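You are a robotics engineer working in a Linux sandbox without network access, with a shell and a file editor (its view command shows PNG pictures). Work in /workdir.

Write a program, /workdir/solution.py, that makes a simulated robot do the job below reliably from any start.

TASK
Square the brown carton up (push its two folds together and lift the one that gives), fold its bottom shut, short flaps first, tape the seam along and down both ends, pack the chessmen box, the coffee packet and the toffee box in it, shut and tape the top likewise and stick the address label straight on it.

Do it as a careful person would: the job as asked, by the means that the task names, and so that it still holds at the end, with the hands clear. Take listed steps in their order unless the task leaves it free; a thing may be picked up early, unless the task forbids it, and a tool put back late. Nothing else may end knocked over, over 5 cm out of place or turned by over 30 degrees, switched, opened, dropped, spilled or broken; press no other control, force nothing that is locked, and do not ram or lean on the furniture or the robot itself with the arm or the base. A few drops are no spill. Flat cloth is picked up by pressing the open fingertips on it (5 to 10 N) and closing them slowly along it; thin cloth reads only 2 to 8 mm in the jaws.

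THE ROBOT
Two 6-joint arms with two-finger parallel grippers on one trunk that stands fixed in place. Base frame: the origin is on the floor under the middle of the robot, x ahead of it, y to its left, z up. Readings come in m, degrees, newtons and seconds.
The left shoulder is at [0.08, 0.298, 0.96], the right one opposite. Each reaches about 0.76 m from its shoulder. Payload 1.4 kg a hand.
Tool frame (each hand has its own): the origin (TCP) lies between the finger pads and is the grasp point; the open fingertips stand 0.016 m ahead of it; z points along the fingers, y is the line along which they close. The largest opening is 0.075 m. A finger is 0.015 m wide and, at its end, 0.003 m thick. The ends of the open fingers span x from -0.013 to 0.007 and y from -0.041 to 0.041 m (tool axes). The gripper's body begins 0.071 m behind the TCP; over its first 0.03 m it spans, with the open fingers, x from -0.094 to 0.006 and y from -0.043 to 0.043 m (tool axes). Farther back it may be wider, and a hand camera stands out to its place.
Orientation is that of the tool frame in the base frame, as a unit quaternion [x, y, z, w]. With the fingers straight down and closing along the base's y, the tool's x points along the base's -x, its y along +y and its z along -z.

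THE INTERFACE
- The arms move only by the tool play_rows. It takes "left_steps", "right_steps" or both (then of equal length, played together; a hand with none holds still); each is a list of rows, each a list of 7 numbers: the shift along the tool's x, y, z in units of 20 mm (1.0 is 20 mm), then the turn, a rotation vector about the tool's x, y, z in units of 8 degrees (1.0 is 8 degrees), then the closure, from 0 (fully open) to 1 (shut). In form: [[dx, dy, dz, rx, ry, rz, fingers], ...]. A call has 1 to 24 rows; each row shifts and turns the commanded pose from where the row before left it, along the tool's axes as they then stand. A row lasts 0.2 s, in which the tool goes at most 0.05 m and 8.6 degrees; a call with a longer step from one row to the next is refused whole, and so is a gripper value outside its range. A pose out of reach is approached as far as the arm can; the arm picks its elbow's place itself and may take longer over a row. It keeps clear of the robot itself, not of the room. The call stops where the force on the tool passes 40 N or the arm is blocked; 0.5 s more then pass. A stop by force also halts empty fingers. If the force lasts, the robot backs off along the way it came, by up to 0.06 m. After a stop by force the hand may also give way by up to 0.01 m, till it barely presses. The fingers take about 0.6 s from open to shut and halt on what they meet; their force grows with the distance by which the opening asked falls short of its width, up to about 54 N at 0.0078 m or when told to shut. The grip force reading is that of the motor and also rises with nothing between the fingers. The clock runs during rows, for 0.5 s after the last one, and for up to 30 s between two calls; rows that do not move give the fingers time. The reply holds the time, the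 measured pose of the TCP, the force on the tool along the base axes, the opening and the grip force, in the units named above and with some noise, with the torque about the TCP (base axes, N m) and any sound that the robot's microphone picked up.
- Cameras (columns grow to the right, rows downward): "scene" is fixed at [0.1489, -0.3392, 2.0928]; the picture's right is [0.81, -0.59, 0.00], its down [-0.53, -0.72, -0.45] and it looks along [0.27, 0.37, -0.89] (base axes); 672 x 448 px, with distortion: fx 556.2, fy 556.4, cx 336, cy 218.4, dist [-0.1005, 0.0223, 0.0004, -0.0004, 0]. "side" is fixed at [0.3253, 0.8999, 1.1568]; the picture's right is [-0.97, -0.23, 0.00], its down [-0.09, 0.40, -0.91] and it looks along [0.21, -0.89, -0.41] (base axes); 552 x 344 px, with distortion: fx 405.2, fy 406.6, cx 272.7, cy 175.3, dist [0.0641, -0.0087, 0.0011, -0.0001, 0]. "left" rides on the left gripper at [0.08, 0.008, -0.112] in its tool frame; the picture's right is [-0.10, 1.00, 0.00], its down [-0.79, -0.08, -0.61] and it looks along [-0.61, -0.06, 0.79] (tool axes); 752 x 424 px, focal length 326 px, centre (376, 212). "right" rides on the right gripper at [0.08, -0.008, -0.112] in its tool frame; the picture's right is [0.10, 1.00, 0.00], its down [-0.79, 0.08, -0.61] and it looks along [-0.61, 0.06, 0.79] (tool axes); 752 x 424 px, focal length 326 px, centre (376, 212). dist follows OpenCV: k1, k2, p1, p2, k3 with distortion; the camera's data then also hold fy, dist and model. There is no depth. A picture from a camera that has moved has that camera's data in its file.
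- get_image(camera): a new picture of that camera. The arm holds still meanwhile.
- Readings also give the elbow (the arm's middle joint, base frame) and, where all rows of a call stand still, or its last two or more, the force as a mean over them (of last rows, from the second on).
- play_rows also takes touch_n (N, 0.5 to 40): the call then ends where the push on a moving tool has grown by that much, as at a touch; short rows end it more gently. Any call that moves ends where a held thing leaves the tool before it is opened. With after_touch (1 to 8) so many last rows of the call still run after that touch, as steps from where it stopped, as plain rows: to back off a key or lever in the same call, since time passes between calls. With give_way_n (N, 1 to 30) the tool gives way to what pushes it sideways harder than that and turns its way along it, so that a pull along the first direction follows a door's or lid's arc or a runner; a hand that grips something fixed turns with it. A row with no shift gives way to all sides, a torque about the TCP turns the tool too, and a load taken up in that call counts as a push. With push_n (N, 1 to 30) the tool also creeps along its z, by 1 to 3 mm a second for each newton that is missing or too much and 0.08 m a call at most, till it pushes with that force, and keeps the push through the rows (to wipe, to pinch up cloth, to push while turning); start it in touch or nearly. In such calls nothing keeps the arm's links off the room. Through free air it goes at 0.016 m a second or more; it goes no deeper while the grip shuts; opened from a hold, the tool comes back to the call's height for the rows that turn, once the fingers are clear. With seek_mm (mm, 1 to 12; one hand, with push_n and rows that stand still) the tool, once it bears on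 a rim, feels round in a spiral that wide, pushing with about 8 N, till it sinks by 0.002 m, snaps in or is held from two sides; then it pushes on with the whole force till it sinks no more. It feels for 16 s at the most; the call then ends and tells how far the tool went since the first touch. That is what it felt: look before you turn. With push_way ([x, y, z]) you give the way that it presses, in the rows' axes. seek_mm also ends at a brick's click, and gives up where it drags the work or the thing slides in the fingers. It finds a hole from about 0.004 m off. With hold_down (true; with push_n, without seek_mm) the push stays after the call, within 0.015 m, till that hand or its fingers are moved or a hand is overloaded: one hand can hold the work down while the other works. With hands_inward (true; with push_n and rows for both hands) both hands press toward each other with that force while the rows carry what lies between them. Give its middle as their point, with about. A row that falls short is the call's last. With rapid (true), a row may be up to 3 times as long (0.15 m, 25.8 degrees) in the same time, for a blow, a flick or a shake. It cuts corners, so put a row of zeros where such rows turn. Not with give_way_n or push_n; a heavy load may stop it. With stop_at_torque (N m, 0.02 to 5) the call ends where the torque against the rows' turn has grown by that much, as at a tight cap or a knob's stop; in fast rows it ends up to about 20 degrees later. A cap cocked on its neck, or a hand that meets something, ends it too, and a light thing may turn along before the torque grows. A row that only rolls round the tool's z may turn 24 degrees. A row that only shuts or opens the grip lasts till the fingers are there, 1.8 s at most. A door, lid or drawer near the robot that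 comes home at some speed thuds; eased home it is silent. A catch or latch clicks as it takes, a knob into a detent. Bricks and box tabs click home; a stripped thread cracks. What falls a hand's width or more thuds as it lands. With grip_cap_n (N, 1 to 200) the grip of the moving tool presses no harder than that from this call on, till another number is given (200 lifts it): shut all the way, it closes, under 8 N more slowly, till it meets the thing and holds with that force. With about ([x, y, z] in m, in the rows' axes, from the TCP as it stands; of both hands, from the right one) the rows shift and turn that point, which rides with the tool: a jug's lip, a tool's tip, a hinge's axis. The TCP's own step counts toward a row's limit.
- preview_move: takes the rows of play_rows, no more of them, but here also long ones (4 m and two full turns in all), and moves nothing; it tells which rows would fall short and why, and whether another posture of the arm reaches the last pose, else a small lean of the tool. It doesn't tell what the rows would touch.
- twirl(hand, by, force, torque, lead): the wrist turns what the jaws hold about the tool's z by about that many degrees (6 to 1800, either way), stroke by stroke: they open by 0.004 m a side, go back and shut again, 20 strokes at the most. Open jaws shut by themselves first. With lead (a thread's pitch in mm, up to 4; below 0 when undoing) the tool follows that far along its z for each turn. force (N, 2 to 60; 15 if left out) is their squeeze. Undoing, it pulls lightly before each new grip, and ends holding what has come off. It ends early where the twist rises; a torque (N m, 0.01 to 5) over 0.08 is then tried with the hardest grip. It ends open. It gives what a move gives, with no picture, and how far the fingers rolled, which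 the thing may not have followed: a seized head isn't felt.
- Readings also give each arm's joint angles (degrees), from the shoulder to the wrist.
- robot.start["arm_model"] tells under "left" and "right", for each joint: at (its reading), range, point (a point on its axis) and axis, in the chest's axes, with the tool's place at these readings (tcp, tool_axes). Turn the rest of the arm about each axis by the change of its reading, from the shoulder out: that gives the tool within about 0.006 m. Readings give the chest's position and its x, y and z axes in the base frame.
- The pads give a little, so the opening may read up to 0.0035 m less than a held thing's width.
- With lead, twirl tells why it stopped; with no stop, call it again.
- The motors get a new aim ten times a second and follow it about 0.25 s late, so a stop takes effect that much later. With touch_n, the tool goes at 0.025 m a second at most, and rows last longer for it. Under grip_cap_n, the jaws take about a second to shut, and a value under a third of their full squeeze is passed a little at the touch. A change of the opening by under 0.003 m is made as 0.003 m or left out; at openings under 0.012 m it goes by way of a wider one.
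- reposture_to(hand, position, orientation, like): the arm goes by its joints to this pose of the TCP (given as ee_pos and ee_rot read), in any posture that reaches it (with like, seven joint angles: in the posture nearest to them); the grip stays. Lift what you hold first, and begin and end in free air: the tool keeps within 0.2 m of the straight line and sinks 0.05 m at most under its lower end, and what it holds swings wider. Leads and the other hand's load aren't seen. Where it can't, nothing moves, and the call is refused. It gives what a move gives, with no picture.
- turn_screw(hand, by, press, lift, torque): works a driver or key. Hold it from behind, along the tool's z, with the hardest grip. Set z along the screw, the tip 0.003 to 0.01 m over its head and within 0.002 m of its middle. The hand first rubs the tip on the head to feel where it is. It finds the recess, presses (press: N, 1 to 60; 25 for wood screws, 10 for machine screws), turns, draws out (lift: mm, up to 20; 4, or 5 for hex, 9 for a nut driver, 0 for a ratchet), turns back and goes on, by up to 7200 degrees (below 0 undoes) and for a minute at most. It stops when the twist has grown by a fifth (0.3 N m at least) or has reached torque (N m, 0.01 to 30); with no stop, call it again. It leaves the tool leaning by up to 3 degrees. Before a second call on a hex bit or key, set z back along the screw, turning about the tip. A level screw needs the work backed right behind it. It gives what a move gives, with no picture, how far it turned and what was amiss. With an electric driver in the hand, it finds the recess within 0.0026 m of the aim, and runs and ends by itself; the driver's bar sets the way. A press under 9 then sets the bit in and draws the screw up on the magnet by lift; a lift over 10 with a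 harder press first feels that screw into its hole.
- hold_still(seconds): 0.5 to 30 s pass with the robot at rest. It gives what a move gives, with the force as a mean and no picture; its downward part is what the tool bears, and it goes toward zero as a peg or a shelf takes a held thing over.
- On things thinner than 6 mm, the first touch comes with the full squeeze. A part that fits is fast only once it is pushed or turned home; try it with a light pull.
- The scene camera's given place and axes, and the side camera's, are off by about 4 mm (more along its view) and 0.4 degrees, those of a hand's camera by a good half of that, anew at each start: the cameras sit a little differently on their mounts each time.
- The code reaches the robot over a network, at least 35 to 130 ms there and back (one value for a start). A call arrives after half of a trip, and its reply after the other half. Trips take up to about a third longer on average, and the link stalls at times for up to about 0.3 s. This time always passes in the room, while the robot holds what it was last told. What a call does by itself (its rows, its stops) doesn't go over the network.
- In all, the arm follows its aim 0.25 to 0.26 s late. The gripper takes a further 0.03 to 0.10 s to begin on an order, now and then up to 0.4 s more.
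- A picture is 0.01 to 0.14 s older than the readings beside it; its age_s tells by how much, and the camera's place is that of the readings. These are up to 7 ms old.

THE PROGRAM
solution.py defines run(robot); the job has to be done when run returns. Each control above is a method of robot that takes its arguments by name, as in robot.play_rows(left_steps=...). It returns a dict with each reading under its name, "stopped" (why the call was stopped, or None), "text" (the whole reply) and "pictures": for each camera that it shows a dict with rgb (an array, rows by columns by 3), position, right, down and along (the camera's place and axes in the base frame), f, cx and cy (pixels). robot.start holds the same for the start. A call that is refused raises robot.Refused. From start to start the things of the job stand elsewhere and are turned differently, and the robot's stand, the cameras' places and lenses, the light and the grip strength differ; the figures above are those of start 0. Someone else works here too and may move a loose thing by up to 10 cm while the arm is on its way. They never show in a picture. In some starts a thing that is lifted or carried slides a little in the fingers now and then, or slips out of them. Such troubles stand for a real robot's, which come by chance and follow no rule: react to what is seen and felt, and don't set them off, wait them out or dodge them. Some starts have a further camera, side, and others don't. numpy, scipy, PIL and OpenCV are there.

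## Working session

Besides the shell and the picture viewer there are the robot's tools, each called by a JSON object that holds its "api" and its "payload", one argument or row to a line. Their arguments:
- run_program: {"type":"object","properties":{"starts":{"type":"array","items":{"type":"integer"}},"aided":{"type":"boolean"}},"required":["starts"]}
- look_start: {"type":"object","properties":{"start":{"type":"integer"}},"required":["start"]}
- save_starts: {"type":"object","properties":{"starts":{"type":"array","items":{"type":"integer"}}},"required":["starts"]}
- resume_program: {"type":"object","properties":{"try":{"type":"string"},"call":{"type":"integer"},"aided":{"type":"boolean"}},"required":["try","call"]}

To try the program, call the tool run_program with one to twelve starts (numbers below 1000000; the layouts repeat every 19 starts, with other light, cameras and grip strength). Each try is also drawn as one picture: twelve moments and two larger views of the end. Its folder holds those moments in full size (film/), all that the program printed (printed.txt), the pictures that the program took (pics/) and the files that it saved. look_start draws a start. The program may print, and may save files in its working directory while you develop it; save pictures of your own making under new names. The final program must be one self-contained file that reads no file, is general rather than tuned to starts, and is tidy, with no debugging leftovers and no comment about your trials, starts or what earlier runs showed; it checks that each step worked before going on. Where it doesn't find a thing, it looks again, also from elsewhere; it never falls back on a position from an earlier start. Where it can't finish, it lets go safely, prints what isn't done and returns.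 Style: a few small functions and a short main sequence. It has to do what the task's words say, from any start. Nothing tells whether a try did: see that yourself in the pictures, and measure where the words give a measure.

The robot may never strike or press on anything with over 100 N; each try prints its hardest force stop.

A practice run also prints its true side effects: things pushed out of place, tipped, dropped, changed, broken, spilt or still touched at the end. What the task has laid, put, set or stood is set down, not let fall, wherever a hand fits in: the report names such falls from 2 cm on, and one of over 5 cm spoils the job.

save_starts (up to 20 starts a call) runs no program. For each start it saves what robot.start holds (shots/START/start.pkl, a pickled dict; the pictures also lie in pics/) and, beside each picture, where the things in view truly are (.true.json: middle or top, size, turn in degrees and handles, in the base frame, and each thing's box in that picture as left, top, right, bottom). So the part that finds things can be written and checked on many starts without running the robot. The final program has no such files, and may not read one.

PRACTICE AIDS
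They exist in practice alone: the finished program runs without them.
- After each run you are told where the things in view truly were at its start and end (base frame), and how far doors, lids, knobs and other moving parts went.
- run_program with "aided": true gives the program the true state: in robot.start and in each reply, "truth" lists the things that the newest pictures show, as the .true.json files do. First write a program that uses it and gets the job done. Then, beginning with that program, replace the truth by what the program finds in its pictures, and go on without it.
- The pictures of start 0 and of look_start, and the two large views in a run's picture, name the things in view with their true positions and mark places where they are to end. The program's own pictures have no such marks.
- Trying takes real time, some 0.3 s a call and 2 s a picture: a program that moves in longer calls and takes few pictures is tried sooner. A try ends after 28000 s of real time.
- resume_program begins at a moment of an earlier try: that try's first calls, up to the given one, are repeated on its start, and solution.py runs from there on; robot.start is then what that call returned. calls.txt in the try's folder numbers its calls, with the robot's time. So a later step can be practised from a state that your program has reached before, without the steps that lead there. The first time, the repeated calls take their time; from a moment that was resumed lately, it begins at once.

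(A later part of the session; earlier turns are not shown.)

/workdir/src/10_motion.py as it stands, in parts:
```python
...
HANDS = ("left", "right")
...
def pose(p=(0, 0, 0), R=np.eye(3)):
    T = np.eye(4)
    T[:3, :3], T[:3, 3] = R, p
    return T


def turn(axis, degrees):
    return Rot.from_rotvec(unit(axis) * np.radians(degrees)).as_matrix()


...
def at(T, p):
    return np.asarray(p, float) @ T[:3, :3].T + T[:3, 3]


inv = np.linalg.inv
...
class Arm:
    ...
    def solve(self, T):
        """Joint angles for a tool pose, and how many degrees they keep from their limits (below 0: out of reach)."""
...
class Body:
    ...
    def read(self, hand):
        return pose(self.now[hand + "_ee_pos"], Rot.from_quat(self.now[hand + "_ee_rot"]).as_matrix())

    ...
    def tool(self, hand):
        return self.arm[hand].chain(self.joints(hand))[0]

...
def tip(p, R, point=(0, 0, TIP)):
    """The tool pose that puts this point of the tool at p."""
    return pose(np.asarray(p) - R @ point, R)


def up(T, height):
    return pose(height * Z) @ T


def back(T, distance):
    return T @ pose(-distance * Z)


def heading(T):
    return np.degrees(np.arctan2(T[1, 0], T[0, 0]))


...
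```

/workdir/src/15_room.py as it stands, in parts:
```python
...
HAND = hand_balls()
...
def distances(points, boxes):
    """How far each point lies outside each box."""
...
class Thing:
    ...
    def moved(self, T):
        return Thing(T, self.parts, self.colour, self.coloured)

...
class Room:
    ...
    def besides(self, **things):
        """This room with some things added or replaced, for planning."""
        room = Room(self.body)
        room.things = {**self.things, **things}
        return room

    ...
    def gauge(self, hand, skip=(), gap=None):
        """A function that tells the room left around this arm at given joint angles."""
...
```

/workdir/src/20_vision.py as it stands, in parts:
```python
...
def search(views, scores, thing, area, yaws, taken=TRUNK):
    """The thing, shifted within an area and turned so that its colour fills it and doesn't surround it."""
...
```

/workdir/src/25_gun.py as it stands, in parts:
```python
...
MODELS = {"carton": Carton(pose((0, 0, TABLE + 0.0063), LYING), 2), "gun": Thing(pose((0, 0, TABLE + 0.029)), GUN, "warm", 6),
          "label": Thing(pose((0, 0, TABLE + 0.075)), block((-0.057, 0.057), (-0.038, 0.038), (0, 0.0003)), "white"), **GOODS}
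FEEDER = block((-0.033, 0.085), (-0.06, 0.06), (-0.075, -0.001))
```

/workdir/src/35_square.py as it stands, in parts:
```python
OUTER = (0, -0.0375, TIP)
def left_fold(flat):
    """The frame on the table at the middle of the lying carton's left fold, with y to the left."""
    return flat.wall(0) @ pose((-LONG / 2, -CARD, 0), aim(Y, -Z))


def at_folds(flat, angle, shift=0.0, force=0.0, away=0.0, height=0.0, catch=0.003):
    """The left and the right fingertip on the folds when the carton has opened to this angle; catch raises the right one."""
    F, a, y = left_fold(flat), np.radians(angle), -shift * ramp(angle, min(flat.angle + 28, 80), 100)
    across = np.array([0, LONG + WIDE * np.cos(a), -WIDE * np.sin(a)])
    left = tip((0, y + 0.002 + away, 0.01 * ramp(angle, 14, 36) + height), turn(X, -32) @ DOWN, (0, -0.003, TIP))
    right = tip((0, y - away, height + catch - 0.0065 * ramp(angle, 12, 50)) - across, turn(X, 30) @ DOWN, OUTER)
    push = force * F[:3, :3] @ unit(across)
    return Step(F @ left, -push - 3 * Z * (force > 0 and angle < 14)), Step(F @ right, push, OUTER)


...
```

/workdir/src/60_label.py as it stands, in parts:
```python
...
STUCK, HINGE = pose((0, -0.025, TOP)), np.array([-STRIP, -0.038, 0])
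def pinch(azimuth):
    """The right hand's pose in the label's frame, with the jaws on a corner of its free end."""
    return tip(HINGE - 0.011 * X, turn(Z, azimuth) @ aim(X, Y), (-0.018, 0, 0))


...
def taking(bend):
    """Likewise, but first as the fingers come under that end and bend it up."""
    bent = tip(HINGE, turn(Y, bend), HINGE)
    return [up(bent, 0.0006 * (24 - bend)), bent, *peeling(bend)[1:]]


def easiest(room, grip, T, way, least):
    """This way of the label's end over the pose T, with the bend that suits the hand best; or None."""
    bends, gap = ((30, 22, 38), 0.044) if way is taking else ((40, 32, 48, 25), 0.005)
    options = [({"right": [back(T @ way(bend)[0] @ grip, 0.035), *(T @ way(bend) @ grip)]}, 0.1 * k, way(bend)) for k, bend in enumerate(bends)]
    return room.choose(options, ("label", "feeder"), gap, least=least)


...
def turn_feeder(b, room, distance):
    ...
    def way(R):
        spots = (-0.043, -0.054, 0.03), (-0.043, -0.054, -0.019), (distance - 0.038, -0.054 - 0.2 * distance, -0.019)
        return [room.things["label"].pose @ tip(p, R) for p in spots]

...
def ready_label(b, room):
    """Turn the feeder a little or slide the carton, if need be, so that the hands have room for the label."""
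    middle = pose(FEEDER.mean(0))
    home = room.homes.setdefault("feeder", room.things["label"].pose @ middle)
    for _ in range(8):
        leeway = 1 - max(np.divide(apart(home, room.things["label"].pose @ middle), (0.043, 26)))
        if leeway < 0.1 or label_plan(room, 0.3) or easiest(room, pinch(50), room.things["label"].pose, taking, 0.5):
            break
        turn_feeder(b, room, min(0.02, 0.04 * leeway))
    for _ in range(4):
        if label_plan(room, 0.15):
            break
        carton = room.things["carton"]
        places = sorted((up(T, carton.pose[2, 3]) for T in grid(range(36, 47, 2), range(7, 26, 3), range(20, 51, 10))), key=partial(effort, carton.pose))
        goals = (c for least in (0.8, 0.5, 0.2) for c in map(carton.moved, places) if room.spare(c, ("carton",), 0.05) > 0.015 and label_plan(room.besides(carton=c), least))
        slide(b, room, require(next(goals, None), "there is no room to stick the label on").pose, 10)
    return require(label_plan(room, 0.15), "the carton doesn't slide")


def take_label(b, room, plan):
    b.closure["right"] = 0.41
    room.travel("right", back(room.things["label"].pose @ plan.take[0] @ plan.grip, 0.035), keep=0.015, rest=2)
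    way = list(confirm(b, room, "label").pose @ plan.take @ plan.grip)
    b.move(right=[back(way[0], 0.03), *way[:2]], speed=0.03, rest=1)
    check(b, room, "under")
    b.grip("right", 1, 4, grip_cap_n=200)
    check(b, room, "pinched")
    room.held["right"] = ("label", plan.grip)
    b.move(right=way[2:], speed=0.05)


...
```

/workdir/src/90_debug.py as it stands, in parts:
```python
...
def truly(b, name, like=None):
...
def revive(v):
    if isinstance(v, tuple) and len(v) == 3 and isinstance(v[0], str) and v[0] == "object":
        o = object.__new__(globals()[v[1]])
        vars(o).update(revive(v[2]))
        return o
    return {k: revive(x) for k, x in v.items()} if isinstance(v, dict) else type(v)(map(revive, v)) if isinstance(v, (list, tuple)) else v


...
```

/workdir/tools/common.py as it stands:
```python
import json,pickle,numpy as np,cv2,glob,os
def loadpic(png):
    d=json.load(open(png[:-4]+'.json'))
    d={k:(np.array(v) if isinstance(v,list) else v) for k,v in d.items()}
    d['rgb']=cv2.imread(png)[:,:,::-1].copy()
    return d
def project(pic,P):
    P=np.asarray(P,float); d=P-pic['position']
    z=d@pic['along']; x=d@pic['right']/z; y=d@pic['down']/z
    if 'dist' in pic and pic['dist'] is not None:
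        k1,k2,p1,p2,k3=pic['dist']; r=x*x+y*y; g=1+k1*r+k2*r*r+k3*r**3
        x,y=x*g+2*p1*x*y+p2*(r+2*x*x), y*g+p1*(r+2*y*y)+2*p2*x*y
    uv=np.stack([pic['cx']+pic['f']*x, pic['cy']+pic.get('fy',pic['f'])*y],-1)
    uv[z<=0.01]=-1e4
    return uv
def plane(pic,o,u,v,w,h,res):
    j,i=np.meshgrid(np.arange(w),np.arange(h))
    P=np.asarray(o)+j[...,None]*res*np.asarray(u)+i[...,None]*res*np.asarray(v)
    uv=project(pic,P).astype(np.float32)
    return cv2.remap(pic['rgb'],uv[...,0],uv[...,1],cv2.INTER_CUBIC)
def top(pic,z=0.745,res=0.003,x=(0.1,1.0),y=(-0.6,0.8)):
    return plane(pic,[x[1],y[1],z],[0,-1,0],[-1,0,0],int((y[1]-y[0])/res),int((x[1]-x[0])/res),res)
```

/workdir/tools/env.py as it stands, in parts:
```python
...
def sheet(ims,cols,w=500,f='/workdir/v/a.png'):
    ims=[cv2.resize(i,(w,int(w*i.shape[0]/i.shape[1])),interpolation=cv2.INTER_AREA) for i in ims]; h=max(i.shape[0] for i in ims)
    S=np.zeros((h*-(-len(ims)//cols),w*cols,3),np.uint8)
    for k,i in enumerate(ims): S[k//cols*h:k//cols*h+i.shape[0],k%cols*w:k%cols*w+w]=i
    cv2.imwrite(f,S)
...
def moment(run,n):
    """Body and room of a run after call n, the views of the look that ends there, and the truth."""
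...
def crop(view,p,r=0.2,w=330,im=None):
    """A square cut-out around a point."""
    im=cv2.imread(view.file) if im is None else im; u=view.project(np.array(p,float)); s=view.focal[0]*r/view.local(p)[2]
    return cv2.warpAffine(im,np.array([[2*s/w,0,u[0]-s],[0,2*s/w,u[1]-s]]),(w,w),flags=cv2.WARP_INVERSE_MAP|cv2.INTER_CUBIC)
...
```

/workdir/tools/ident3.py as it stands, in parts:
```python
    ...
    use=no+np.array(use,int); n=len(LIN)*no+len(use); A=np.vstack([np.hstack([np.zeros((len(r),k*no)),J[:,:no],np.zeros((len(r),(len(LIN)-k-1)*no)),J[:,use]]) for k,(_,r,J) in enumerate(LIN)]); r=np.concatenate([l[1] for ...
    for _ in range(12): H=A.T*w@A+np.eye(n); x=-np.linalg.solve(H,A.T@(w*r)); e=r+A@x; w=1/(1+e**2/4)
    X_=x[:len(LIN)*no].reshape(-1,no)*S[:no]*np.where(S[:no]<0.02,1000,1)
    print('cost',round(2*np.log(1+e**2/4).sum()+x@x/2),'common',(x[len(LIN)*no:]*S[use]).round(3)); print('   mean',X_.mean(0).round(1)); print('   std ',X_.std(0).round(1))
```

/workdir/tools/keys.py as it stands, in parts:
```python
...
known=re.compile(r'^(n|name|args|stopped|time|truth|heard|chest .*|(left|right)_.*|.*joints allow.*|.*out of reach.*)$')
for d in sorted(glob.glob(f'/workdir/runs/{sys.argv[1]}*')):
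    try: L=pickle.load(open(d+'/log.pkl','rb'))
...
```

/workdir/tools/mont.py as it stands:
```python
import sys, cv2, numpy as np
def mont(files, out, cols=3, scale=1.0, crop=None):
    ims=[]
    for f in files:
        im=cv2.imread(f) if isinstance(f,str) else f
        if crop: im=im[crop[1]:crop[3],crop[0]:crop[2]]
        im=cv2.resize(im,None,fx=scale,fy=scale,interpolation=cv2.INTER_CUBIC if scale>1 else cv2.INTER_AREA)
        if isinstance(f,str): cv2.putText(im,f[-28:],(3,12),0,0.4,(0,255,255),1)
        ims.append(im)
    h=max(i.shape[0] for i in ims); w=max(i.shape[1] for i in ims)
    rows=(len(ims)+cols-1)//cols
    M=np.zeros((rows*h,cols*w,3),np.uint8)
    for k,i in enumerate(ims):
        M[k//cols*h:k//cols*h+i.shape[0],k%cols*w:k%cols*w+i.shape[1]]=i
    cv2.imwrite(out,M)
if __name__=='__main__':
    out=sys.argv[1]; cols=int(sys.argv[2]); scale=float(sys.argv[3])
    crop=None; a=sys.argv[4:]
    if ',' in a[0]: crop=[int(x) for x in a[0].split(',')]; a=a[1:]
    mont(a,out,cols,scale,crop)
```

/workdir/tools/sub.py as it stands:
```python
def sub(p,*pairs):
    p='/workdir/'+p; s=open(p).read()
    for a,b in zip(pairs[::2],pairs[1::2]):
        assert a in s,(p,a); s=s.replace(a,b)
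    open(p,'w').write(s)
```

```bash
cd /workdir && cat > /tmp/q.py <<'E'
exec(open('/workdir/tools/env.py').read())
import re
for d in sorted(glob.glob('/workdir/runs/08[58]_*')):
    run=os.path.basename(d); t=open(d+'/printed.txt').read()
    S=pickle.load(open(d+'/states.pkl','rb')); L={r['n']:r for r in pickle.load(open(d+'/log.pkl','rb'))}
    for m in re.finditer(r'\(2, 6\) #(\d+).*\n *span (\S+) (\S+)\n(.*)\n(.*)\n(.*)',t):
        n=int(m[1]); st=revive(pickle.loads(S[n])); b=object.__new__(Body); vars(b).update(st['body']); out=[]
        b.robot=type('R',(),dict(truth=L[n-5]['truth'],n=n)); c=truly(b,'carton',st['room']['things']['carton']); F=inv(left_fold(c))
        for k in range(n-5,n+1):
            b.now=L[k]; p=at(F@b.tool('right'),OUTER)*1000; out.append(f"{p[1]+370:.0f}/{at(b.tool('right'),OUTER)[2]*1000-740:.1f}")
        print(run[1:3],run[9:],n,*out,'Fz',round(L[n-5]['right_ft_force'][2]),m[2],m[3],*[g[9:30] for g in m.groups()[3:] if g.startswith('Trouble')])
E
python3 /tmp/q.py
```

```text
85 66 169 -8/-1.1 -9/2.0 -6/6.3 -3/6.6 -2/6.5 10/7.7 Fz 9 0.3616 0.0004
85 68 144 -7/-1.2 -7/3.1 -5/5.1 -2/6.8 -2/6.5 12/9.0 Fz 6 0.3606 -0.0002
85 71 162 -11/-2.3 -11/2.7 -9/4.5 -6/5.7 -6/5.3 5/7.7 Fz 6 0.363 -0.001
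85 76 131 -7/-0.9 -7/2.6 -5/5.3 -3/6.9 -1/7.1 14/11.3 Fz 5 0.3606 0.001
85 80 167 -10/-2.5 -10/3.2 -8/5.3 -5/5.0 -5/3.8 5/6.2 Fz 2 0.3629 -0.0024
85 81 169 -8/-0.1 -7/4.1 -6/6.8 -2/8.5 -2/6.6 11/8.4 Fz 4 0.3603 -0.0012
85 83 150 -4/-1.0 -5/3.2 -3/4.9 1/6.6 0/6.2 14/7.8 Fz 6 0.3628 0.0008
85 84 135 -9/-0.4 -9/2.9 -8/6.7 -4/8.0 -4/7.3 10/9.2 Fz 6 0.3601 -0.0002
85 86 193 -7/0.2 -8/3.3 -7/7.2 -5/7.8 -4/7.5 9/10.3 Fz 5 0.362 0.001
85 88 132 -10/-1.1 -9/3.7 -7/5.2 -4/6.7 -3/6.7 8/8.6 Fz 3 0.3611 -0.0002
85 89 191 -9/-0.7 -9/3.4 -7/6.4 -4/7.3 -4/6.4 8/7.9 Fz 5 0.3628 -0.0005
85 93 138 -7/-0.7 -7/1.9 -5/5.9 -1/8.7 -1/6.3 11/8.1 Fz 6 0.3617 0.0002
88 100 200 -7/0.1 -7/1.9 -5/5.9 -1/9.2 -1/6.8 15/10.3 Fz 7 0.3614 0.002
88 102 131 -6/2.4 -6/5.2 -4/6.6 -1/9.4 -1/9.2 24/18.1 Fz 18 0.3419 0.0045 the fingertips miss t
88 102 151 -6/4.7 -6/6.9 -5/8.1 -2/10.8 -1/11.5 23/21.1 Fz 17 0.3415 0.007 the fingertips miss t
88 102 171 -6/6.1 -5/8.6 -4/9.1 -2/11.7 -1/12.4 23/21.6 Fz 20 0.3424 0.0075 the fingertips miss t
88 102 207 -8/-0.9 -8/2.9 -6/5.9 -2/7.3 -2/6.0 12/9.7 Fz 10 0.3612 -0.0003
88 103 132 -7/-1.7 -8/2.0 -6/5.1 -2/6.1 -2/6.4 13/9.3 Fz 5 0.3595 0.0005 a fingertip slips off
88 103 170 -9/-1.2 -10/2.0 -8/5.2 -4/5.5 -4/4.3 12/7.5 Fz 3 0.3605 -0.0011
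88 104 164 -12/-1.3 -12/1.9 -10/4.8 -7/6.4 -6/6.2 7/10.1 Fz 8 0.3605 0.0015
88 105 152 -7/-0.9 -7/4.2 -5/7.4 -2/6.6 -2/4.7 13/8.7 Fz 2 0.3618 -0.0023
88 106 132 -7/-1.2 -6/2.9 -4/5.8 -1/6.7 -1/5.0 14/8.5 Fz 5 0.3598 -0.0004
88 107 143 -7/0.6 -7/3.5 -6/7.8 -2/8.3 -2/7.5 9/9.4 Fz 6 0.3614 0.0009
88 108 175 -8/0.6 -9/2.7 -6/7.0 -3/8.1 -3/8.2 12/11.6 Fz 6 0.3621 0.0026
88 109 163 -9/-1.2 -10/3.5 -9/5.4 -6/6.1 -5/6.1 7/8.4 Fz 4 0.3605 0.0
88 112 133 -9/-1.2 -9/4.4 -8/4.2 -4/7.9 -3/5.6 8/7.0 Fz 1 0.363 -0.0014
88 113 132 -8/-1.7 -8/3.5 -6/5.5 -3/6.2 -3/5.2 11/8.1 Fz 1 0.361 -0.0018
88 95 149 -8/-1.2 -8/4.2 -6/7.1 -3/5.7 -3/5.0 9/7.5 Fz 4 0.3613 -0.0019
```

```bash
cd /workdir && python3 - <<'E'
exec(open('tools/sub.py').read())
sub('src/35_square.py','right = tip((0, y - away, height','right = tip((0, y - 1.6 * away, height')
E
cat > /tmp/q.py <<'E'
exec(open('/workdir/tools/env.py').read())
for run,n in (('088_start112',576),('088_start109',606),('088_start100',0)):
    if not n:
        import re; n=int(re.search(r'== 12.*\n.*see #(\d+)',open(f'/workdir/runs/{run}/printed.txt').read())[1])
    b,room,V,T=moment(run,n); L0=room.things['label'].pose; print(run,L0[:2,3].round(3),round(heading(L0)),room.things['carton'])
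    g=room.gauge('right',('label','feeder',*HANDS),0.044); arm=b.arm['right']
    for t in (0,15,22,26):
        L=L0@pose((0.026+0.0015*t,0,0),turn(Z,t))@pose(-0.026*X)
        for bend in (30,38,46):
            o=[]
            for az in (50,60,70,80,90):
                W=[back(L@taking(bend)[0]@pinch(az),0.035),*(L@taking(bend)@pinch(az))]; S=[arm.solve(w) for w in W]
                m=[min(m,80-abs(q[4]-90)) for q,m in S]; c=[g(q)*1000 for q,_ in S]
                o.append(f'{az}:{min(m):.0f}@{np.argmin(m)}/{min(c):.0f}@{np.argmin(c)}')
            print('  turn',t,'bend',bend,*o)
    for yaw in (48,40,30,20):
        c=room.things['carton']; P=pose(c.pose[:3,3],turn(Z,yaw))@STUCK
        print('  lay yaw',yaw,[az for az in range(50,91,5) if easiest(room.besides(carton=c.moved(P@inv(STUCK))),pinch(az),P,peeling,0.3)])
print('finger-feeder clearance')
for bend in (30,38,46):
    print(bend,[ [round(1000*(distances(at(w@pinch(az),HAND[:,:3]+np.outer(HAND[:,4],gap/2*Y)),FEEDER[None])[:,0]-HAND[:,3]).min()) for w,gap in zip(taking(bend)[:2]+taking(bend)[1:2],(0.044,0.044,0))] for az in (50,60,70,80,90)])
E
python3 /tmp/q.py
```

```text
088_start112 [ 0.37  -0.081] -31 [0.417 0.138 0.794] yaw=46.7 z=1.00 a=92 un=[90 90 90 90] ov=[90 90 90 90]
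  turn 0 bend 30 50:-48@0/-175@0 60:-68@0/-235@1 70:-72@0/-290@0 80:-69@0/-311@0 90:-66@0/-212@0
  turn 0 bend 38 50:-37@0/-142@0 60:-61@0/-217@0 70:-67@0/-270@0 80:-67@0/-305@0 90:-67@0/-208@0
  turn 0 bend 46 50:-26@0/-145@0 60:-54@0/-217@0 70:-63@0/-254@0 80:-65@0/-298@0 90:-67@0/-182@0
  turn 15 bend 30 50:-49@0/-157@1 60:-44@0/-178@0 70:-38@0/-143@0 80:-35@1/-43@0 90:-43@0/3@0
  turn 15 bend 38 50:-31@0/-112@0 60:-31@0/-130@0 70:-29@0/-117@0 80:-31@1/-24@0 90:-44@0/-5@0
  turn 15 bend 46 50:-10@0/-57@0 60:-17@0/-83@0 70:-21@1/-86@0 80:-28@1/-10@0 90:-45@0/-13@0
  turn 22 bend 30 50:-27@0/-96@1 60:-20@1/-90@0 70:-17@1/3@0 80:-17@1/11@1 90:-32@1/3@0
  turn 22 bend 38 50:-8@1/-30@1 60:-8@1/-23@0 70:-8@1/12@1 80:-12@1/4@1 90:-33@1/-5@0
  turn 22 bend 46 50:6@0/28@1 60:4@1/17@1 70:1@1/7@1 80:-6@1/-2@1 90:-33@1/-13@0
  turn 26 bend 30 50:-13@1/-53@0 60:-9@1/9@0 70:-4@1/18@1 80:-4@0/11@1 90:-26@1/-43@0
  turn 26 bend 38 50:2@1/30@1 60:4@1/21@1 70:6@1/12@1 80:-3@0/4@1 90:-27@1/-50@0
  turn 26 bend 46 50:10@0/28@1 60:17@1/17@1 70:7@0/7@1 80:-2@0/-2@1 90:-28@1/-56@0
  lay yaw 48 [50, 55, 60]
  lay yaw 40 [50, 55, 60, 65]
  lay yaw 30 [50, 55, 60, 65, 70]
  lay yaw 20 [50, 55, 60, 65, 70, 75]
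088_start109 [ 0.234 -0.175] -4 [0.407 0.124 0.794] yaw=48.7 z=1.00 a=90 un=[90 90 90 90] ov=[90 90 90 90]
  turn 0 bend 30 50:-2@5/-300@0 60:7@6/-277@0 70:7@6/-269@0 80:10@6/-274@3 90:2@6/-190@3
  turn 0 bend 38 50:-1@2/-348@0 60:9@3/-267@0 70:8@6/-252@0 80:9@6/-258@2 90:-1@6/-188@2
  turn 0 bend 46 50:-2@2/-310@0 60:9@3/-259@0 70:9@6/-244@1 80:9@6/-229@1 90:-3@6/-182@1
  turn 15 bend 30 50:10@6/-254@0 60:10@6/-207@1 70:11@6/-149@1 80:-1@6/-93@1 90:-11@6/-134@0
  turn 15 bend 38 50:14@6/-246@0 60:13@6/-157@1 70:12@6/-101@1 80:-2@6/-48@1 90:-13@6/-98@1
  turn 15 bend 46 50:18@2/-174@0 60:15@6/-118@0 70:12@6/-44@1 80:-3@6/-33@1 90:-16@6/-56@0
  turn 22 bend 30 50:12@6/-156@0 60:13@6/-99@1 70:4@6/-62@1 80:-8@6/-94@1 90:-17@6/-43@0
  turn 22 bend 38 50:15@6/-136@0 60:15@6/-49@1 70:4@6/-9@1 80:-9@6/-34@1 90:-19@6/-50@0
  turn 22 bend 46 50:19@6/-67@0 60:17@6/7@0 70:4@6/-6@1 80:-10@6/-33@1 90:-21@6/-56@0
  turn 26 bend 30 50:13@6/-104@0 60:13@6/-37@1 70:-1@6/-63@1 80:-12@6/-32@1 90:-21@6/-43@1
  turn 26 bend 38 50:16@6/-69@0 60:14@6/16@1 70:-0@6/-8@1 80:-12@6/-30@1 90:-22@6/-50@1
  turn 26 bend 46 50:20@6/-1@0 60:14@6/17@1 70:-0@6/-7@1 80:-13@6/-33@1 90:-24@6/-56@1
  lay yaw 48 [50, 55, 60]
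  lay yaw 40 [50, 55, 60, 65]
  lay yaw 30 [50, 55, 60, 65, 70]
  lay yaw 20 [50, 55, 60, 65, 70, 75]
088_start100 [ 0.318 -0.086] -8 [0.404 0.141 0.794] yaw=44.2 z=1.00 a=91 un=[90 90 90 90] ov=[90 90 90 90]
  turn 0 bend 30 50:-67@0/-277@0 60:-48@0/-222@1 70:-37@1/-223@0 80:-34@1/-102@0 90:-51@0/-78@0
  turn 0 bend 38 50:-46@0/-225@0 60:-31@1/-182@1 70:-28@1/-184@0 80:-29@1/-80@1 90:-52@0/-39@0
  turn 0 bend 46 50:-17@0/-161@0 60:-18@1/-145@1 70:-19@1/-129@0 80:-24@1/-67@1 90:-52@0/-18@0
  turn 15 bend 30 50:3@1/-21@1 60:7@0/25@1 70:-0@0/18@1 80:-5@5/-15@0 90:-29@6/-43@0
  turn 15 bend 38 50:10@0/30@1 60:9@0/21@1 70:2@0/12@1 80:-4@5/-15@0 90:-31@6/-50@0
  turn 15 bend 46 50:14@0/28@1 60:12@0/17@1 70:4@0/7@1 80:-3@5/-17@0 90:-33@6/-56@0
  turn 22 bend 30 50:12@0/32@1 60:4@0/25@1 70:-0@3/18@1 80:-2@0/-22@0 90:-35@6/-43@0
  turn 22 bend 38 50:15@0/30@1 60:8@0/21@1 70:2@5/12@1 80:-0@5/-23@0 90:-38@6/-50@0
  turn 22 bend 46 50:18@0/28@1 60:11@0/17@1 70:4@5/7@1 80:-0@6/-24@0 90:-40@6/-56@0
  turn 26 bend 30 50:10@0/32@1 60:5@0/25@1 70:0@5/10@0 80:-15@6/-24@1 90:-40@6/-43@0
  turn 26 bend 38 50:14@0/30@1 60:8@2/21@1 70:3@5/12@1 80:-14@6/-25@1 90:-42@6/-50@0
  turn 26 bend 46 50:18@0/28@1 60:11@1/17@1 70:5@5/7@1 80:-14@6/-27@1 90:-44@6/-56@0
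  lay yaw 48 [50, 55, 60]
  lay yaw 40 [50, 55, 60, 65]
  lay yaw 30 [50, 55, 60, 65, 70]
  lay yaw 20 [50, 55, 60, 65, 70, 75]
finger-feeder clearance
30 [[14, 14, 4], [11, 11, 0], [7, 7, -3], [3, 3, -5], [0, 0, -8]]
38 [[16, 17, 4], [13, 13, 0], [10, 10, -3], [6, 6, -5], [3, 3, -8]]
46 [[10, 18, 5], [7, 15, 1], [4, 12, -3], [1, 9, -5], [-2, 3, -8]]
```

```bash
cd /workdir && cat > /tmp/q.py <<'E'
exec(open('/workdir/tools/env.py').read())
LAB=MODELS['label'].parts
for gap in (0.044,0.054,0.064):
  for bend in (30,38,46,52):
    o=[]
    for az in (50,60):
        def cl(dz):
            T=up(tip(HINGE, turn(Y, bend), HINGE),dz)@pinch(az); P=[at(back(T,d),HAND[:,:3]+np.outer(HAND[:,4],gap/2*Y)) for d in np.linspace(0,0.035,8)]
            D=np.min([distances(p,LAB)[:,0]-HAND[:,3] for p in P],0); F=np.min([distances(p,FEEDER[None])[:,0]-HAND[:,3] for p in P])
            return [round(1000*D[HAND[:,4]==s].min(),1) for s in (1,-1)]+[round(F*1000)]
        best=max(np.arange(-0.025,0.005,0.001),key=lambda dz:min(cl(dz)))
        o.append(f'az{az} now {cl(0.0006*(24-bend))} best {best*1000:.0f} {cl(best)}')
    print(gap,bend,*o)
E
python3 /tmp/q.py | sed 's/np.float64//g'
```

```text
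0.044 30 az50 now [(21.9), (10.9), 14] best -11 [(14.5), (17.3), 14] az60 now [(22.1), (10.9), 11] best -12 [(14.2), (18.1), 11]
0.044 38 az50 now [(16.8), (11.1), 16] best -11 [(14.2), (13.1), 14] az60 now [(17.1), (11.1), 13] best -10 [(15.6), (12.3), 12]
0.044 46 az50 now [(11.3), (10.7), 10] best -13 [(11.5), (10.5), 11] az60 now [(11.8), (10.7), 7] best -11 [(13.7), (9.1), 9]
0.044 52 az50 now [(6.7), (9.9), 6] best -14 [(9.5), (8.2), 8] az60 now [(7.7), (9.9), 2] best -12 [(11.7), (6.9), 7]
0.054 30 az50 now [(26.2), (15.9), 17] best -12 [(17.8), (23.2), 17] az60 now [(26.3), (15.9), 13] best -15 [(15.6), (25.7), 13]
0.054 38 az50 now [(20.8), (16.1), 20] best -11 [(18.2), (18.1), 18] az60 now [(20.8), (16.1), 16] best -10 [(19.2), (17.3), 16]
0.054 46 az50 now [(14.7), (15.7), 14] best -12 [(15.9), (14.8), 15] az60 now [(14.8), (15.7), 11] best -10 [(17.7), (13.4), 14]
0.054 52 az50 now [(9.7), (14.9), 8] best -13 [(13.5), (12.6), 12] az60 now [(10.3), (14.9), 5] best -11 [(15.3), (11.3), 11]
0.064 30 az50 now [(30.5), (20.9), 19] best -15 [(19.1), (30.7), 19] az60 now [(30.5), (20.9), 15] best -17 [(17.7), (32.5), 15]
0.064 38 az50 now [(24.7), (21.1), 23] best -10 [(23.1), (22.3), 23] az60 now [(24.5), (21.1), 19] best -11 [(22.0), (23.1), 19]
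0.064 46 az50 now [(18.2), (20.7), 17] best -11 [(20.4), (19.2), 19] az60 now [(18.0), (20.7), 14] best -9 [(21.9), (17.8), 18]
0.064 52 az50 now [(12.8), (19.9), 12] best -11 [(18.6), (16.3), 17] az60 now [(12.9), (19.9), 8] best -9 [(20.0), (15.1), 16]
```

```bash
cd /workdir && python3 - <<'E'
exec(open('tools/sub.py').read())
sub('src/60_label.py','((30, 22, 38), 0.044)','((30, 22, 38, 46), 0.048)','b.closure["right"] = 0.41','b.closure["right"] = 0.36','(distance - 0.038, -0.054 - 0.2 * distance, -0.019)','(distance - 0.038, -0.053, -0.019)','''    for _ in range(8):
        leeway''','''    for _ in range(12):
        leeway''','0.0006 * (24 - bend)','0.0004 * (15 - bend)')
E
cat src/50_tape.py src/45_fold.py
```

```text
END = LONG / 2 + CARD + RADIUS
TAPING = gun_grip(10)


def roller(carton, grip, x, z, slope, force=(0, 0, 0)):
    """The gun's roller on the line of the seam, at a height over the shut flaps. When steep, it leans away from the right arm."""
    T = carton.pose @ tip((x, 0, z + TOP), turn(X, -3 * ramp(slope, 70, 84)) @ turn(Y, -slope) @ aim(Y, -X), ROLLER)
    return Step(T @ grip, carton.pose[:3, :3] @ force, at(inv(grip), ROLLER))


def roller_approach(carton):
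    """The left hand's way from over the carton to before its near end, well away from the right arm."""
    way = (-0.09, 0.04, 0.055, 70), (-END - 0.025, 0.02, 0.03, 80), (-END - 0.025, 0, -0.02, 84)
    return [roller(carton.moved(carton.pose @ pose(y * Y)), TAPING, x, z, slope).T for x, y, z, slope in way]


def sidestep(carton):
    """The right hand's way off the seam."""
    return [up(holder(carton, along, aside), z) for along, aside, z in ((0.04, -0.005, 0.008), (0.025, -0.05, 0.015), (-0.05, -0.125, 0.03))]


def move_gun(b, room, places, then=lambda T: [], fits=None):
    """The left hand lays the gun on one of these places, from where it can go on to the poses then(place)."""
    gun = room.things["gun"]
    grips = [gun_grip(lean, -1) for lean in (35, 25, 45, 15, 5, -3)]
    options = [({"left": from_above(grip, T, gun.pose) + then(T)}, 0.2 * effort(T, gun.pose) + 0.05 * k, (grip, T)) for T in places for k, grip in enumerate(grips)]
    grip, T = require(room.choose(options, ("gun", "fingers"), 0.055, fits and (lambda option: fits(gun.moved(option[1])))), "the tape gun can't be moved")
    pick(b, room, "left", "gun", grip)
    put(b, room, "left", T)
    find(b, room, "gun")


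def park_gun(b, room):
    """Lay the gun out of the carton's way and so that the left hand can take it for taping."""
    def clear(gun):
        return room.besides(**room.places).spare(gun, ("gun",), 0.09) / 0.08

    gun = room.things["gun"]
    if not room.choose([({"left": from_above(TAPING, gun.pose)}, 0, gun)], ("gun", "fingers"), 0.055, clear):
        places = [T @ MODELS["gun"].pose for T in grid(range(20, 45, 3), range(48, 79, 3), range(-70, 1, 10))]
        move_gun(b, room, places, partial(from_above, TAPING), clear)


def actual_grip(view, tool):
    """How the gun sits in the left hand, from the rims of its hub and its roll in that hand's picture."""
    rims = ROLL + disc(0.0368, (0.0247, 0.025), 12), ROLL + disc(0.0525, (0.0242, 0.0245), 12)
    view.hidden[:] = False
    x, met = fit([view] * 2, [view.score("red"), view.score("warm")], lambda x: [view.local(at(tool @ nudge(x) @ inv(TAPING), rim)) for rim in rims],
                 np.array([0.008, 0.0005, 0.005, 0.5, 6, 0.5]), (0.016, 0.012, 0.008, 0.004, 0.002, 0.001))
    print("   gun in hand", (x * [1e3, 1e3, 1e3, 1, 1, 1]).round(1), round(met, 2))  # dbg
    require(met > 0.5 and abs(x[4]) < 9 and abs(x[0]) < 0.018, "the tape gun has slid in the fingers")
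    return TAPING @ inv(nudge(x))


def lead_roller(b, carton, grip, *way, speed=0.03, rest=0):
    """Draw the roller through these points and tell where it has got to."""
    b.move(left=[roller(carton, grip, *point) for point in way], speed=speed, rest=rest)
    rolled(b, carton, grip)  # dbg
    return at(inv(carton.pose) @ b.tool("left") @ inv(grip), ROLLER) - TOP * Z


def tape_near_end(draw):
    """Roll up the near wall, lead the roller over the edge against the tape's pull and press it on the flaps."""
    draw((-END - 0.02, -0.043, 84), (-END, -0.043, 84), (-END, -0.043, 84, 6 * X), rest=3)
    draw((-END, -0.008, 84, 5.5 * X))
    draw((-END, -0.002, 84, 2 * X), (0.005 - END, RADIUS + 0.005, 80, X))
    x = -0.09
    for _ in range(6):
        lag = -0.09 - draw((x, RADIUS + 0.002, 75, 0.5 * X))[0]
        if lag < 0.005:
            return require(draw((x, RADIUS, 75, -12 * Z))[2] > -0.01, "the roller is off the carton")
        x += lag
    raise Trouble("the tape gun is stuck")


def tape_far_end(b, draw):
    """Keep the roller pressed down until it drops off the edge, roll down the wall and tilt the blade into the tape."""
    require(any(draw((x, RADIUS, 48, (0.5, 0, -7)))[2] < 0 for x in (0.13, 0.14, 0.15, 0.16)), "the roller doesn't pass the edge")
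    wall = draw((END + 0.022, -0.005, 44), (END + 0.02, -0.027, 40), (END + 0.004, -0.027, 40), (END + 0.004, -0.027, 40, -5 * X), rest=1)[0]
    draw((wall - 0.001, -0.027, 40, -6 * X), (wall - 0.001, -0.035, 40, -6 * X))
    whole = "snap" not in b.heard
    draw((wall - 0.001, -0.047, 40, -6 * X))
    b.heard = ""
    for slope in range(49, 66, 4):
        draw((wall - 0.001, -0.047, slope, -6 * X))
        if "snap" in b.heard:
            break
    draw((wall + 0.005, -0.047, slope), (END + 0.04, -0.04, 55))
    require("snap" in b.heard, "the tape isn't cut")
    require(whole, "the tape has torn")


def bare_spots(views, carton):
    """How many places along the seam and down its ends show plain card."""
    spots = [((x, 0, TOP), Z) for x in np.arange(-0.095, 0.1, 0.005)] + [((end * (LONG / 2 + CARD), 0, TOP - z), end * X) for end in (-1, 1) for z in (0.018, 0.024, 0.03)]
    middles, normals = np.moveaxis(spots, 1, 0)
    points, contrasts = at(carton.pose, middles[:, None] + np.outer((-0.011, 0.011, -0.045, 0.045), Y)), []
    for view in views:
        rays = at(inv(carton.pose), view.pose[:3, 3]) - middles
        facing = (rays * normals).sum(1) > 0.35 * np.linalg.norm(rays, axis=1)
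        contrasts.append(np.where(facing, sample(view.score("tape"), view.project(points)) @ (0.5, 0.5, -0.5, -0.5), np.nan))
    print("   tape", (100 * np.nan_to_num(np.fmax.reduce(contrasts), nan=0.99)[[*range(0, 39, 4), *range(39, 45)]]).astype(int))  # dbg
    return (np.fmax.reduce(contrasts) < 0.08).sum()


def tape(b, room):
    """The left hand draws the gun up the near end, along the seam and down the far end; the right hand holds the carton."""
    rest(b, room, "left")
    c = find(b, room, "carton")
    pick(b, room, "left", "gun", TAPING)
    room.travel("left", roller_approach(c)[0], keep=0.02)
    b.move(left=roller_approach(c), speed=0.1, rest=1)
    draw = partial(lead_roller, b, c, actual_grip(View(b, "left"), b.tool("left")))
    tape_near_end(draw)
    b.heard = ""
    b.move(right=sidestep(c), speed=0.1)
    draw((-0.02, RADIUS, 62, (0.5, 0, -12)), (0.09, RADIUS, 50, (0.5, 0, -12)), speed=0.04)
    require("rip" in b.heard, "no tape comes off the roll")
    b.move(right=[up(holder(c, -0.02), 0.03), holder(c, -0.02), Step(holder(c, -0.02), -18 * Z)], speed=0.1)
    draw((0.1, RADIUS, 48, (0.5, 0, -7)))
    tape_far_end(b, draw)
    b.move(right=[b.goal["right"].T, up(b.goal["right"].T, 0.04)])
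    rest(b, room, "right")
    put(b, room, "left", room.things["gun"].pose)
    rest(b, room, "left")
    views = look(b)
    require(bare_spots(views, confirm(b, room, "carton", views)) < 2, "the tape has a gap")
    room.sealed = True


def pusher(carton, side, fold, along, R, finger=0.0, out=0.058):
    """A fingertip that pushes on the outside of a flap; R is in the carton's axes."""
    flap = carton.flap(side, fold)
    T = tip(at(flap, (along, -CARD - 0.003, out)), carton.pose[:3, :3] @ R, (0.002, finger, TIP - 0.002))
    return Step(T, (6, 4)[side % 2] * ramp(fold, -1, 10) * flap[:3, 1])


def on_far_flap(carton, fold):
    R = leaning(0, np.interp(fold, (0, 90, 170), (0, 15, 30)), np.interp(fold, (30, 90), (-28, -8)))
    return pusher(carton, 1, fold, np.interp(fold, (32, 52, 90), (-0.053, -0.04, -0.005)), R)


def on_left_flap(carton, fold):
    return pusher(carton, 2, fold, 0.075, leaning(-90, np.interp(fold, (-20, 20), (40, 50))))


def astride(carton, fold):
    """The right hand, open around its long flap, with the inner finger on the near short flap."""
    return pusher(carton, 3, fold, 0.065, HOLD[:3, :3], out=0.05)


def holder(carton, along, aside=-0.005):
    """The right hand's pose with a fingertip on each shut flap."""
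    return carton.pose @ tip((along, aside, TOP), leaning(52, 59), (0.007, 0, TIP))


def bracing(step, push, axis):
    """A step of the hand that holds the carton, with most of the other hand's push along an axis taken up."""
    return Step(step.T, step.wrench[:3] - 0.75 * (push.wrench[:3] @ axis) * axis)


def fold_far(b, room):
    """The left hand starts the far short flap in its jaws and then creases it so far in that it stays level."""
    c = room.things["carton"]
    upright, aside = c.flap(0, 0) @ HOLD, c.flap(0, -12) @ HOLD
    folds = np.linspace(8, (165 if c.under[0] < 45 else 156) + 8 * (c.over[1] > 60), 17)
    if c.over[1] < 25:
        way = [c.flap(1, a) @ on_flap(-0.005, 0.053, 38, 1) for a in np.linspace(c.over[1], 57, 6)]
        b.closure["left"] = 0.3
        room.travel("left", back(way[0], 0.05), keep=0.02)
        b.move(left=way[0], speed=0.08)
        clamp(b, "left", CARD)
        b.move(left=way, right=[blend(upright, aside, s) for s in np.linspace(0, 1, 6)], spin=25)
        b.wait(4)
        c.over[1] = 30
        b.move(left=way[3], right=upright)
        b.grip("left", 0.6, 2)
        b.move(left=back(way[3], 0.05), speed=0.1)
    b.closure["left"] = 1
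    way = [on_far_flap(c, a) for a in folds]
    room.travel("left", way[0].T, keep=0.02)
    c.over[1] = 88
    held = [bracing(Step(blend(upright, aside, ramp(a, 80, 120))), push, c.pose[:3, 0]) for a, push in zip(folds, way)]
    for part in (slice(9), slice(9, None)):
        b.move(left=way[part], right=held[part], speed=0.07)
        check(b, room, "flap 1")
        if (b.lag("left") - b.lag("right")) @ c.pose[:3, 0] > 0.02:
            c.over[1] = 16
            b.move(left=way[0].T, right=upright, speed=0.07)
            raise Trouble("the far short flap jams")
    b.wait(10)
    b.move(left=[way[-3].T, way[-6].T, back(way[-7].T, 0.1)], right=[aside, upright], speed=0.1)


def fold_near(b, room):
    """The left hand creases the near short flap; the right one holds it down until the left long flap lies over it."""
    c = room.things["carton"]
    way = [pusher(c, 3, a, -0.025, leaning(-90, np.interp(a, (30, 90), (45, 27)), np.interp(a, (30, 90), (0, -20)))) for a in range(-20, 101, 10)]
    room.travel("left", up(way[0].T, 0.03), keep=0.02)
    c.over[3] = 55
    b.move(left=way, speed=0.07)
    check(b, room, "flap 3")
    b.move(left=back(way[-3].T, 0.1))
    way = [on_left_flap(c, a) for a in range(-20, 91, 10)]
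    room.travel("left", way[0].T, keep=0.02)
    b.closure["right"] = 0.63
    b.move(right=c.flap(0, 0) @ pose(0.012 * Y) @ HOLD, speed=0.03)
    b.move(right=[up(astride(c, 20).T, 0.01), astride(c, 20).T, astride(c, 40).T] + [astride(c, a) for a in range(60, 101, 10)], speed=0.08)
    check(b, room, "astride")
    held = [bracing(astride(c, 100), push, c.pose[:3, 1]) for push in way]
    b.move(left=way[:9], right=held[:9], speed=0.07)
    check(b, room, "started")
    if (b.lag("left") - b.lag("right")) @ c.pose[:3, 1] > 0.028:
        b.move(left=way[0], right=held[0], speed=0.07)
        raise Trouble("the long flap catches on a short one")
    c.over[2:] = 50, 80
    b.move(left=way[9:], right=held[9:], speed=0.07)
    check(b, room, "flap 2")
    b.move(left=[s.T for s in way[:4:-1]], speed=0.1)


def fold_long(b, room):
    """The left hand presses its long flap down, the right one folds the other and then holds both."""
    c = room.things["carton"]
    way = [pusher(c, 2, a, -0.085, leaning(-95, 55)).T for a in range(30, 91, 15)]
    b.closure["left"] = 1
    room.travel("left", way[0], keep=0.01)
    c.over[1:] = 90
    b.move(left=way + [Step(way[-1], -15 * Z)], speed=0.1)
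    check(b, room, "again")
    if c.over[0] < 15:
        way = [c.flap(0, a) @ on_flap(-0.055, 0.053, -58, -1) for a in range(0, 51, 10)]
        b.move(right=[c.flap(0, 0) @ pose(0.012 * Y * (b.closure["right"] < 1)) @ HOLD, way[0]], speed=0.08)
        clamp(b, "right", CARD)
        b.move(right=way, spin=25)
        c.over[0] = 26
        b.move(right=way[3])
        b.grip("right", 0.6, 2)
        b.move(right=pose(0.04 * c.flap(0, 30)[:3, 2]) @ way[3])
    way = [pusher(c, 0, a, np.interp(a, (40, 90), (0.06, 0.07)), leaning(np.interp(a, (20, 90), (25, 52)), 57), finger=-0.039) for a in range(0, 91, 15)]
    b.closure["right"] = 0
    room.travel("right", up(way[0].T, 0.03), keep=0.008)
    c.over[0] = 90
    b.move(right=way + [Step(holder(c, 0.04), -18 * Z)], speed=0.07)
    b.move(left=back(b.goal["left"].T, 0.08))
    check(b, room, "shut")


def fold(b, room):
    """Fold the standing carton's upper end shut, short flaps first. The right hand stays on it."""
    room.sealed = False
    if room.things["carton"].over.max() < 15:
        bring(b, room, room.places["work"].pose)
    if room.things["carton"].over[0] < 15:
        hold(b, room)
    if room.things["carton"].over[2] < 30:
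        fold_far(b, room)
        fold_near(b, room)
    fold_long(b, room)
```

```bash
cd /workdir && cat > tools/ends.py <<'E'
"""ends.py RUNPREFIX STEP [camera,camera]: the carton as seen at the start of a step, in all starts of a run."""
exec(open('/workdir/tools/env.py').read())
import re
ims=[]; cams=(sys.argv[3] if len(sys.argv)>3 else 'left,right').split(',')
for d in sorted(glob.glob(f'/workdir/runs/{sys.argv[1]}*')):
    m=re.search(rf'== {sys.argv[2]} .*\n.*see #(\d+)',open(d+'/printed.txt').read())
    if m:
        b,room,V,T=moment(os.path.basename(d),int(m[1]))
        ims+=[cv2.putText(crop(v,room.things['carton'].pose[:3,3],0.16,250),f'{d.split("start")[1]} {v.camera}',(3,12),0,0.45,(0,255,255),1) for c in cams for v in V if v.camera==c]
sheet(ims,6,250)
E
python3 tools/ends.py 088 13
```

```text
(no output)
```

View /workdir/v/a.png

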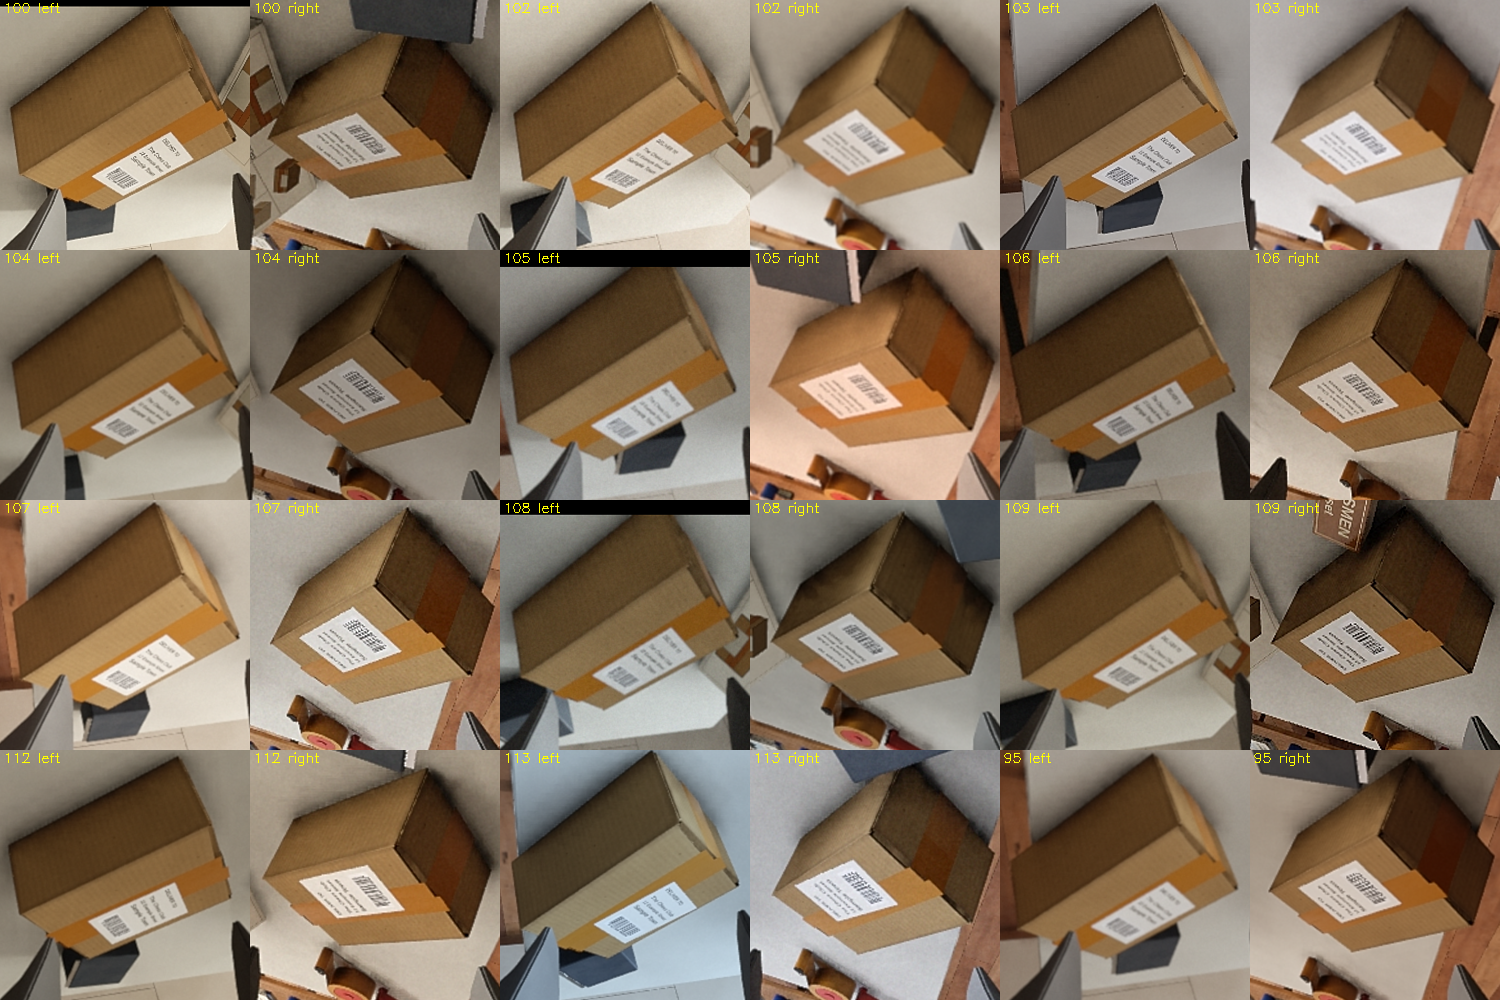

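```bash
cd /workdir && python3 tools/ends.py 088 6 side && cp v/a.png v/b.png && python3 tools/ends.py 088 13 side && python3 -c "
import cv2,numpy as np
cv2.imwrite('v/a.png',np.vstack([cv2.imread('v/b.png'),cv2.imread('v/a.png')]))"; grep -h "   tape \[" runs/088_*/printed.txt | sed 's/  */ /g' | tr '\n' ';'
```

```text
 tape [25 32 32 32 31 31 29 29 19 20 24 23 24 99 99 99]; tape [28 27 30 30 28 27 27 27 27 27 11 12 11 99 99 99]; tape [26 27 26 28 28 27 27 27 28 21 28 26 26 99 99 99]; tape [26 26 25 28 26 27 25 25 25 25 17 17 16 99 99 99]; tape [28 27 29 29 31 31 31 31 29 26 28 27 28 34 34 34]; tape [27 27 32 33 32 32 31 30 30 29 26 26 24 34 34 34]; tape [27 34 35 35 35 35 35 35 33 33 22 21 22 29 28 28]; tape [23 22 34 34 33 33 33 33 33 33 8 9 8 22 21 21]; tape [27 28 29 31 31 28 29 31 29 26 23 23 23 99 99 99]; tape [27 27 32 30 29 27 28 27 27 26 22 22 21 99 99 99]; tape [29 29 28 29 28 28 28 28 29 28 22 22 25 43 42 42]; tape [35 30 29 29 30 28 29 30 29 29 20 20 21 39 39 38]; tape [30 27 29 29 30 30 29 29 29 24 27 27 24 99 99 99]; tape [28 27 26 32 30 30 29 28 28 28 24 21 25 99 99 99]; tape [36 37 39 39 38 39 40 24 25 24 27 25 25 99 99 99]; tape [23 21 36 37 36 38 37 37 36 36 17 16 14 99 99 99]; tape [23 23 31 31 31 32 32 32 21 23 25 24 24 99 99 99]; tape [28 26 29 29 28 28 28 28 28 29 13 9 11 99 99 99]; tape [26 27 27 28 27 27 26 26 22 20 20 21 21 99 99 99]; tape [27 30 30 30 29 28 27 26 25 24 15 14 12 99 99 99]; tape [29 28 28 28 28 29 28 28 28 26 33 30 31 99 99 99]; tape [28 27 29 29 28 28 26 26 26 25 25 27 26 99 99 99]; tape [29 28 28 28 30 31 31 31 31 31 20 20 20 37 36 36]; tape [28 28 27 32 31 31 32 32 31 31 20 19 18 31 30 30];
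```

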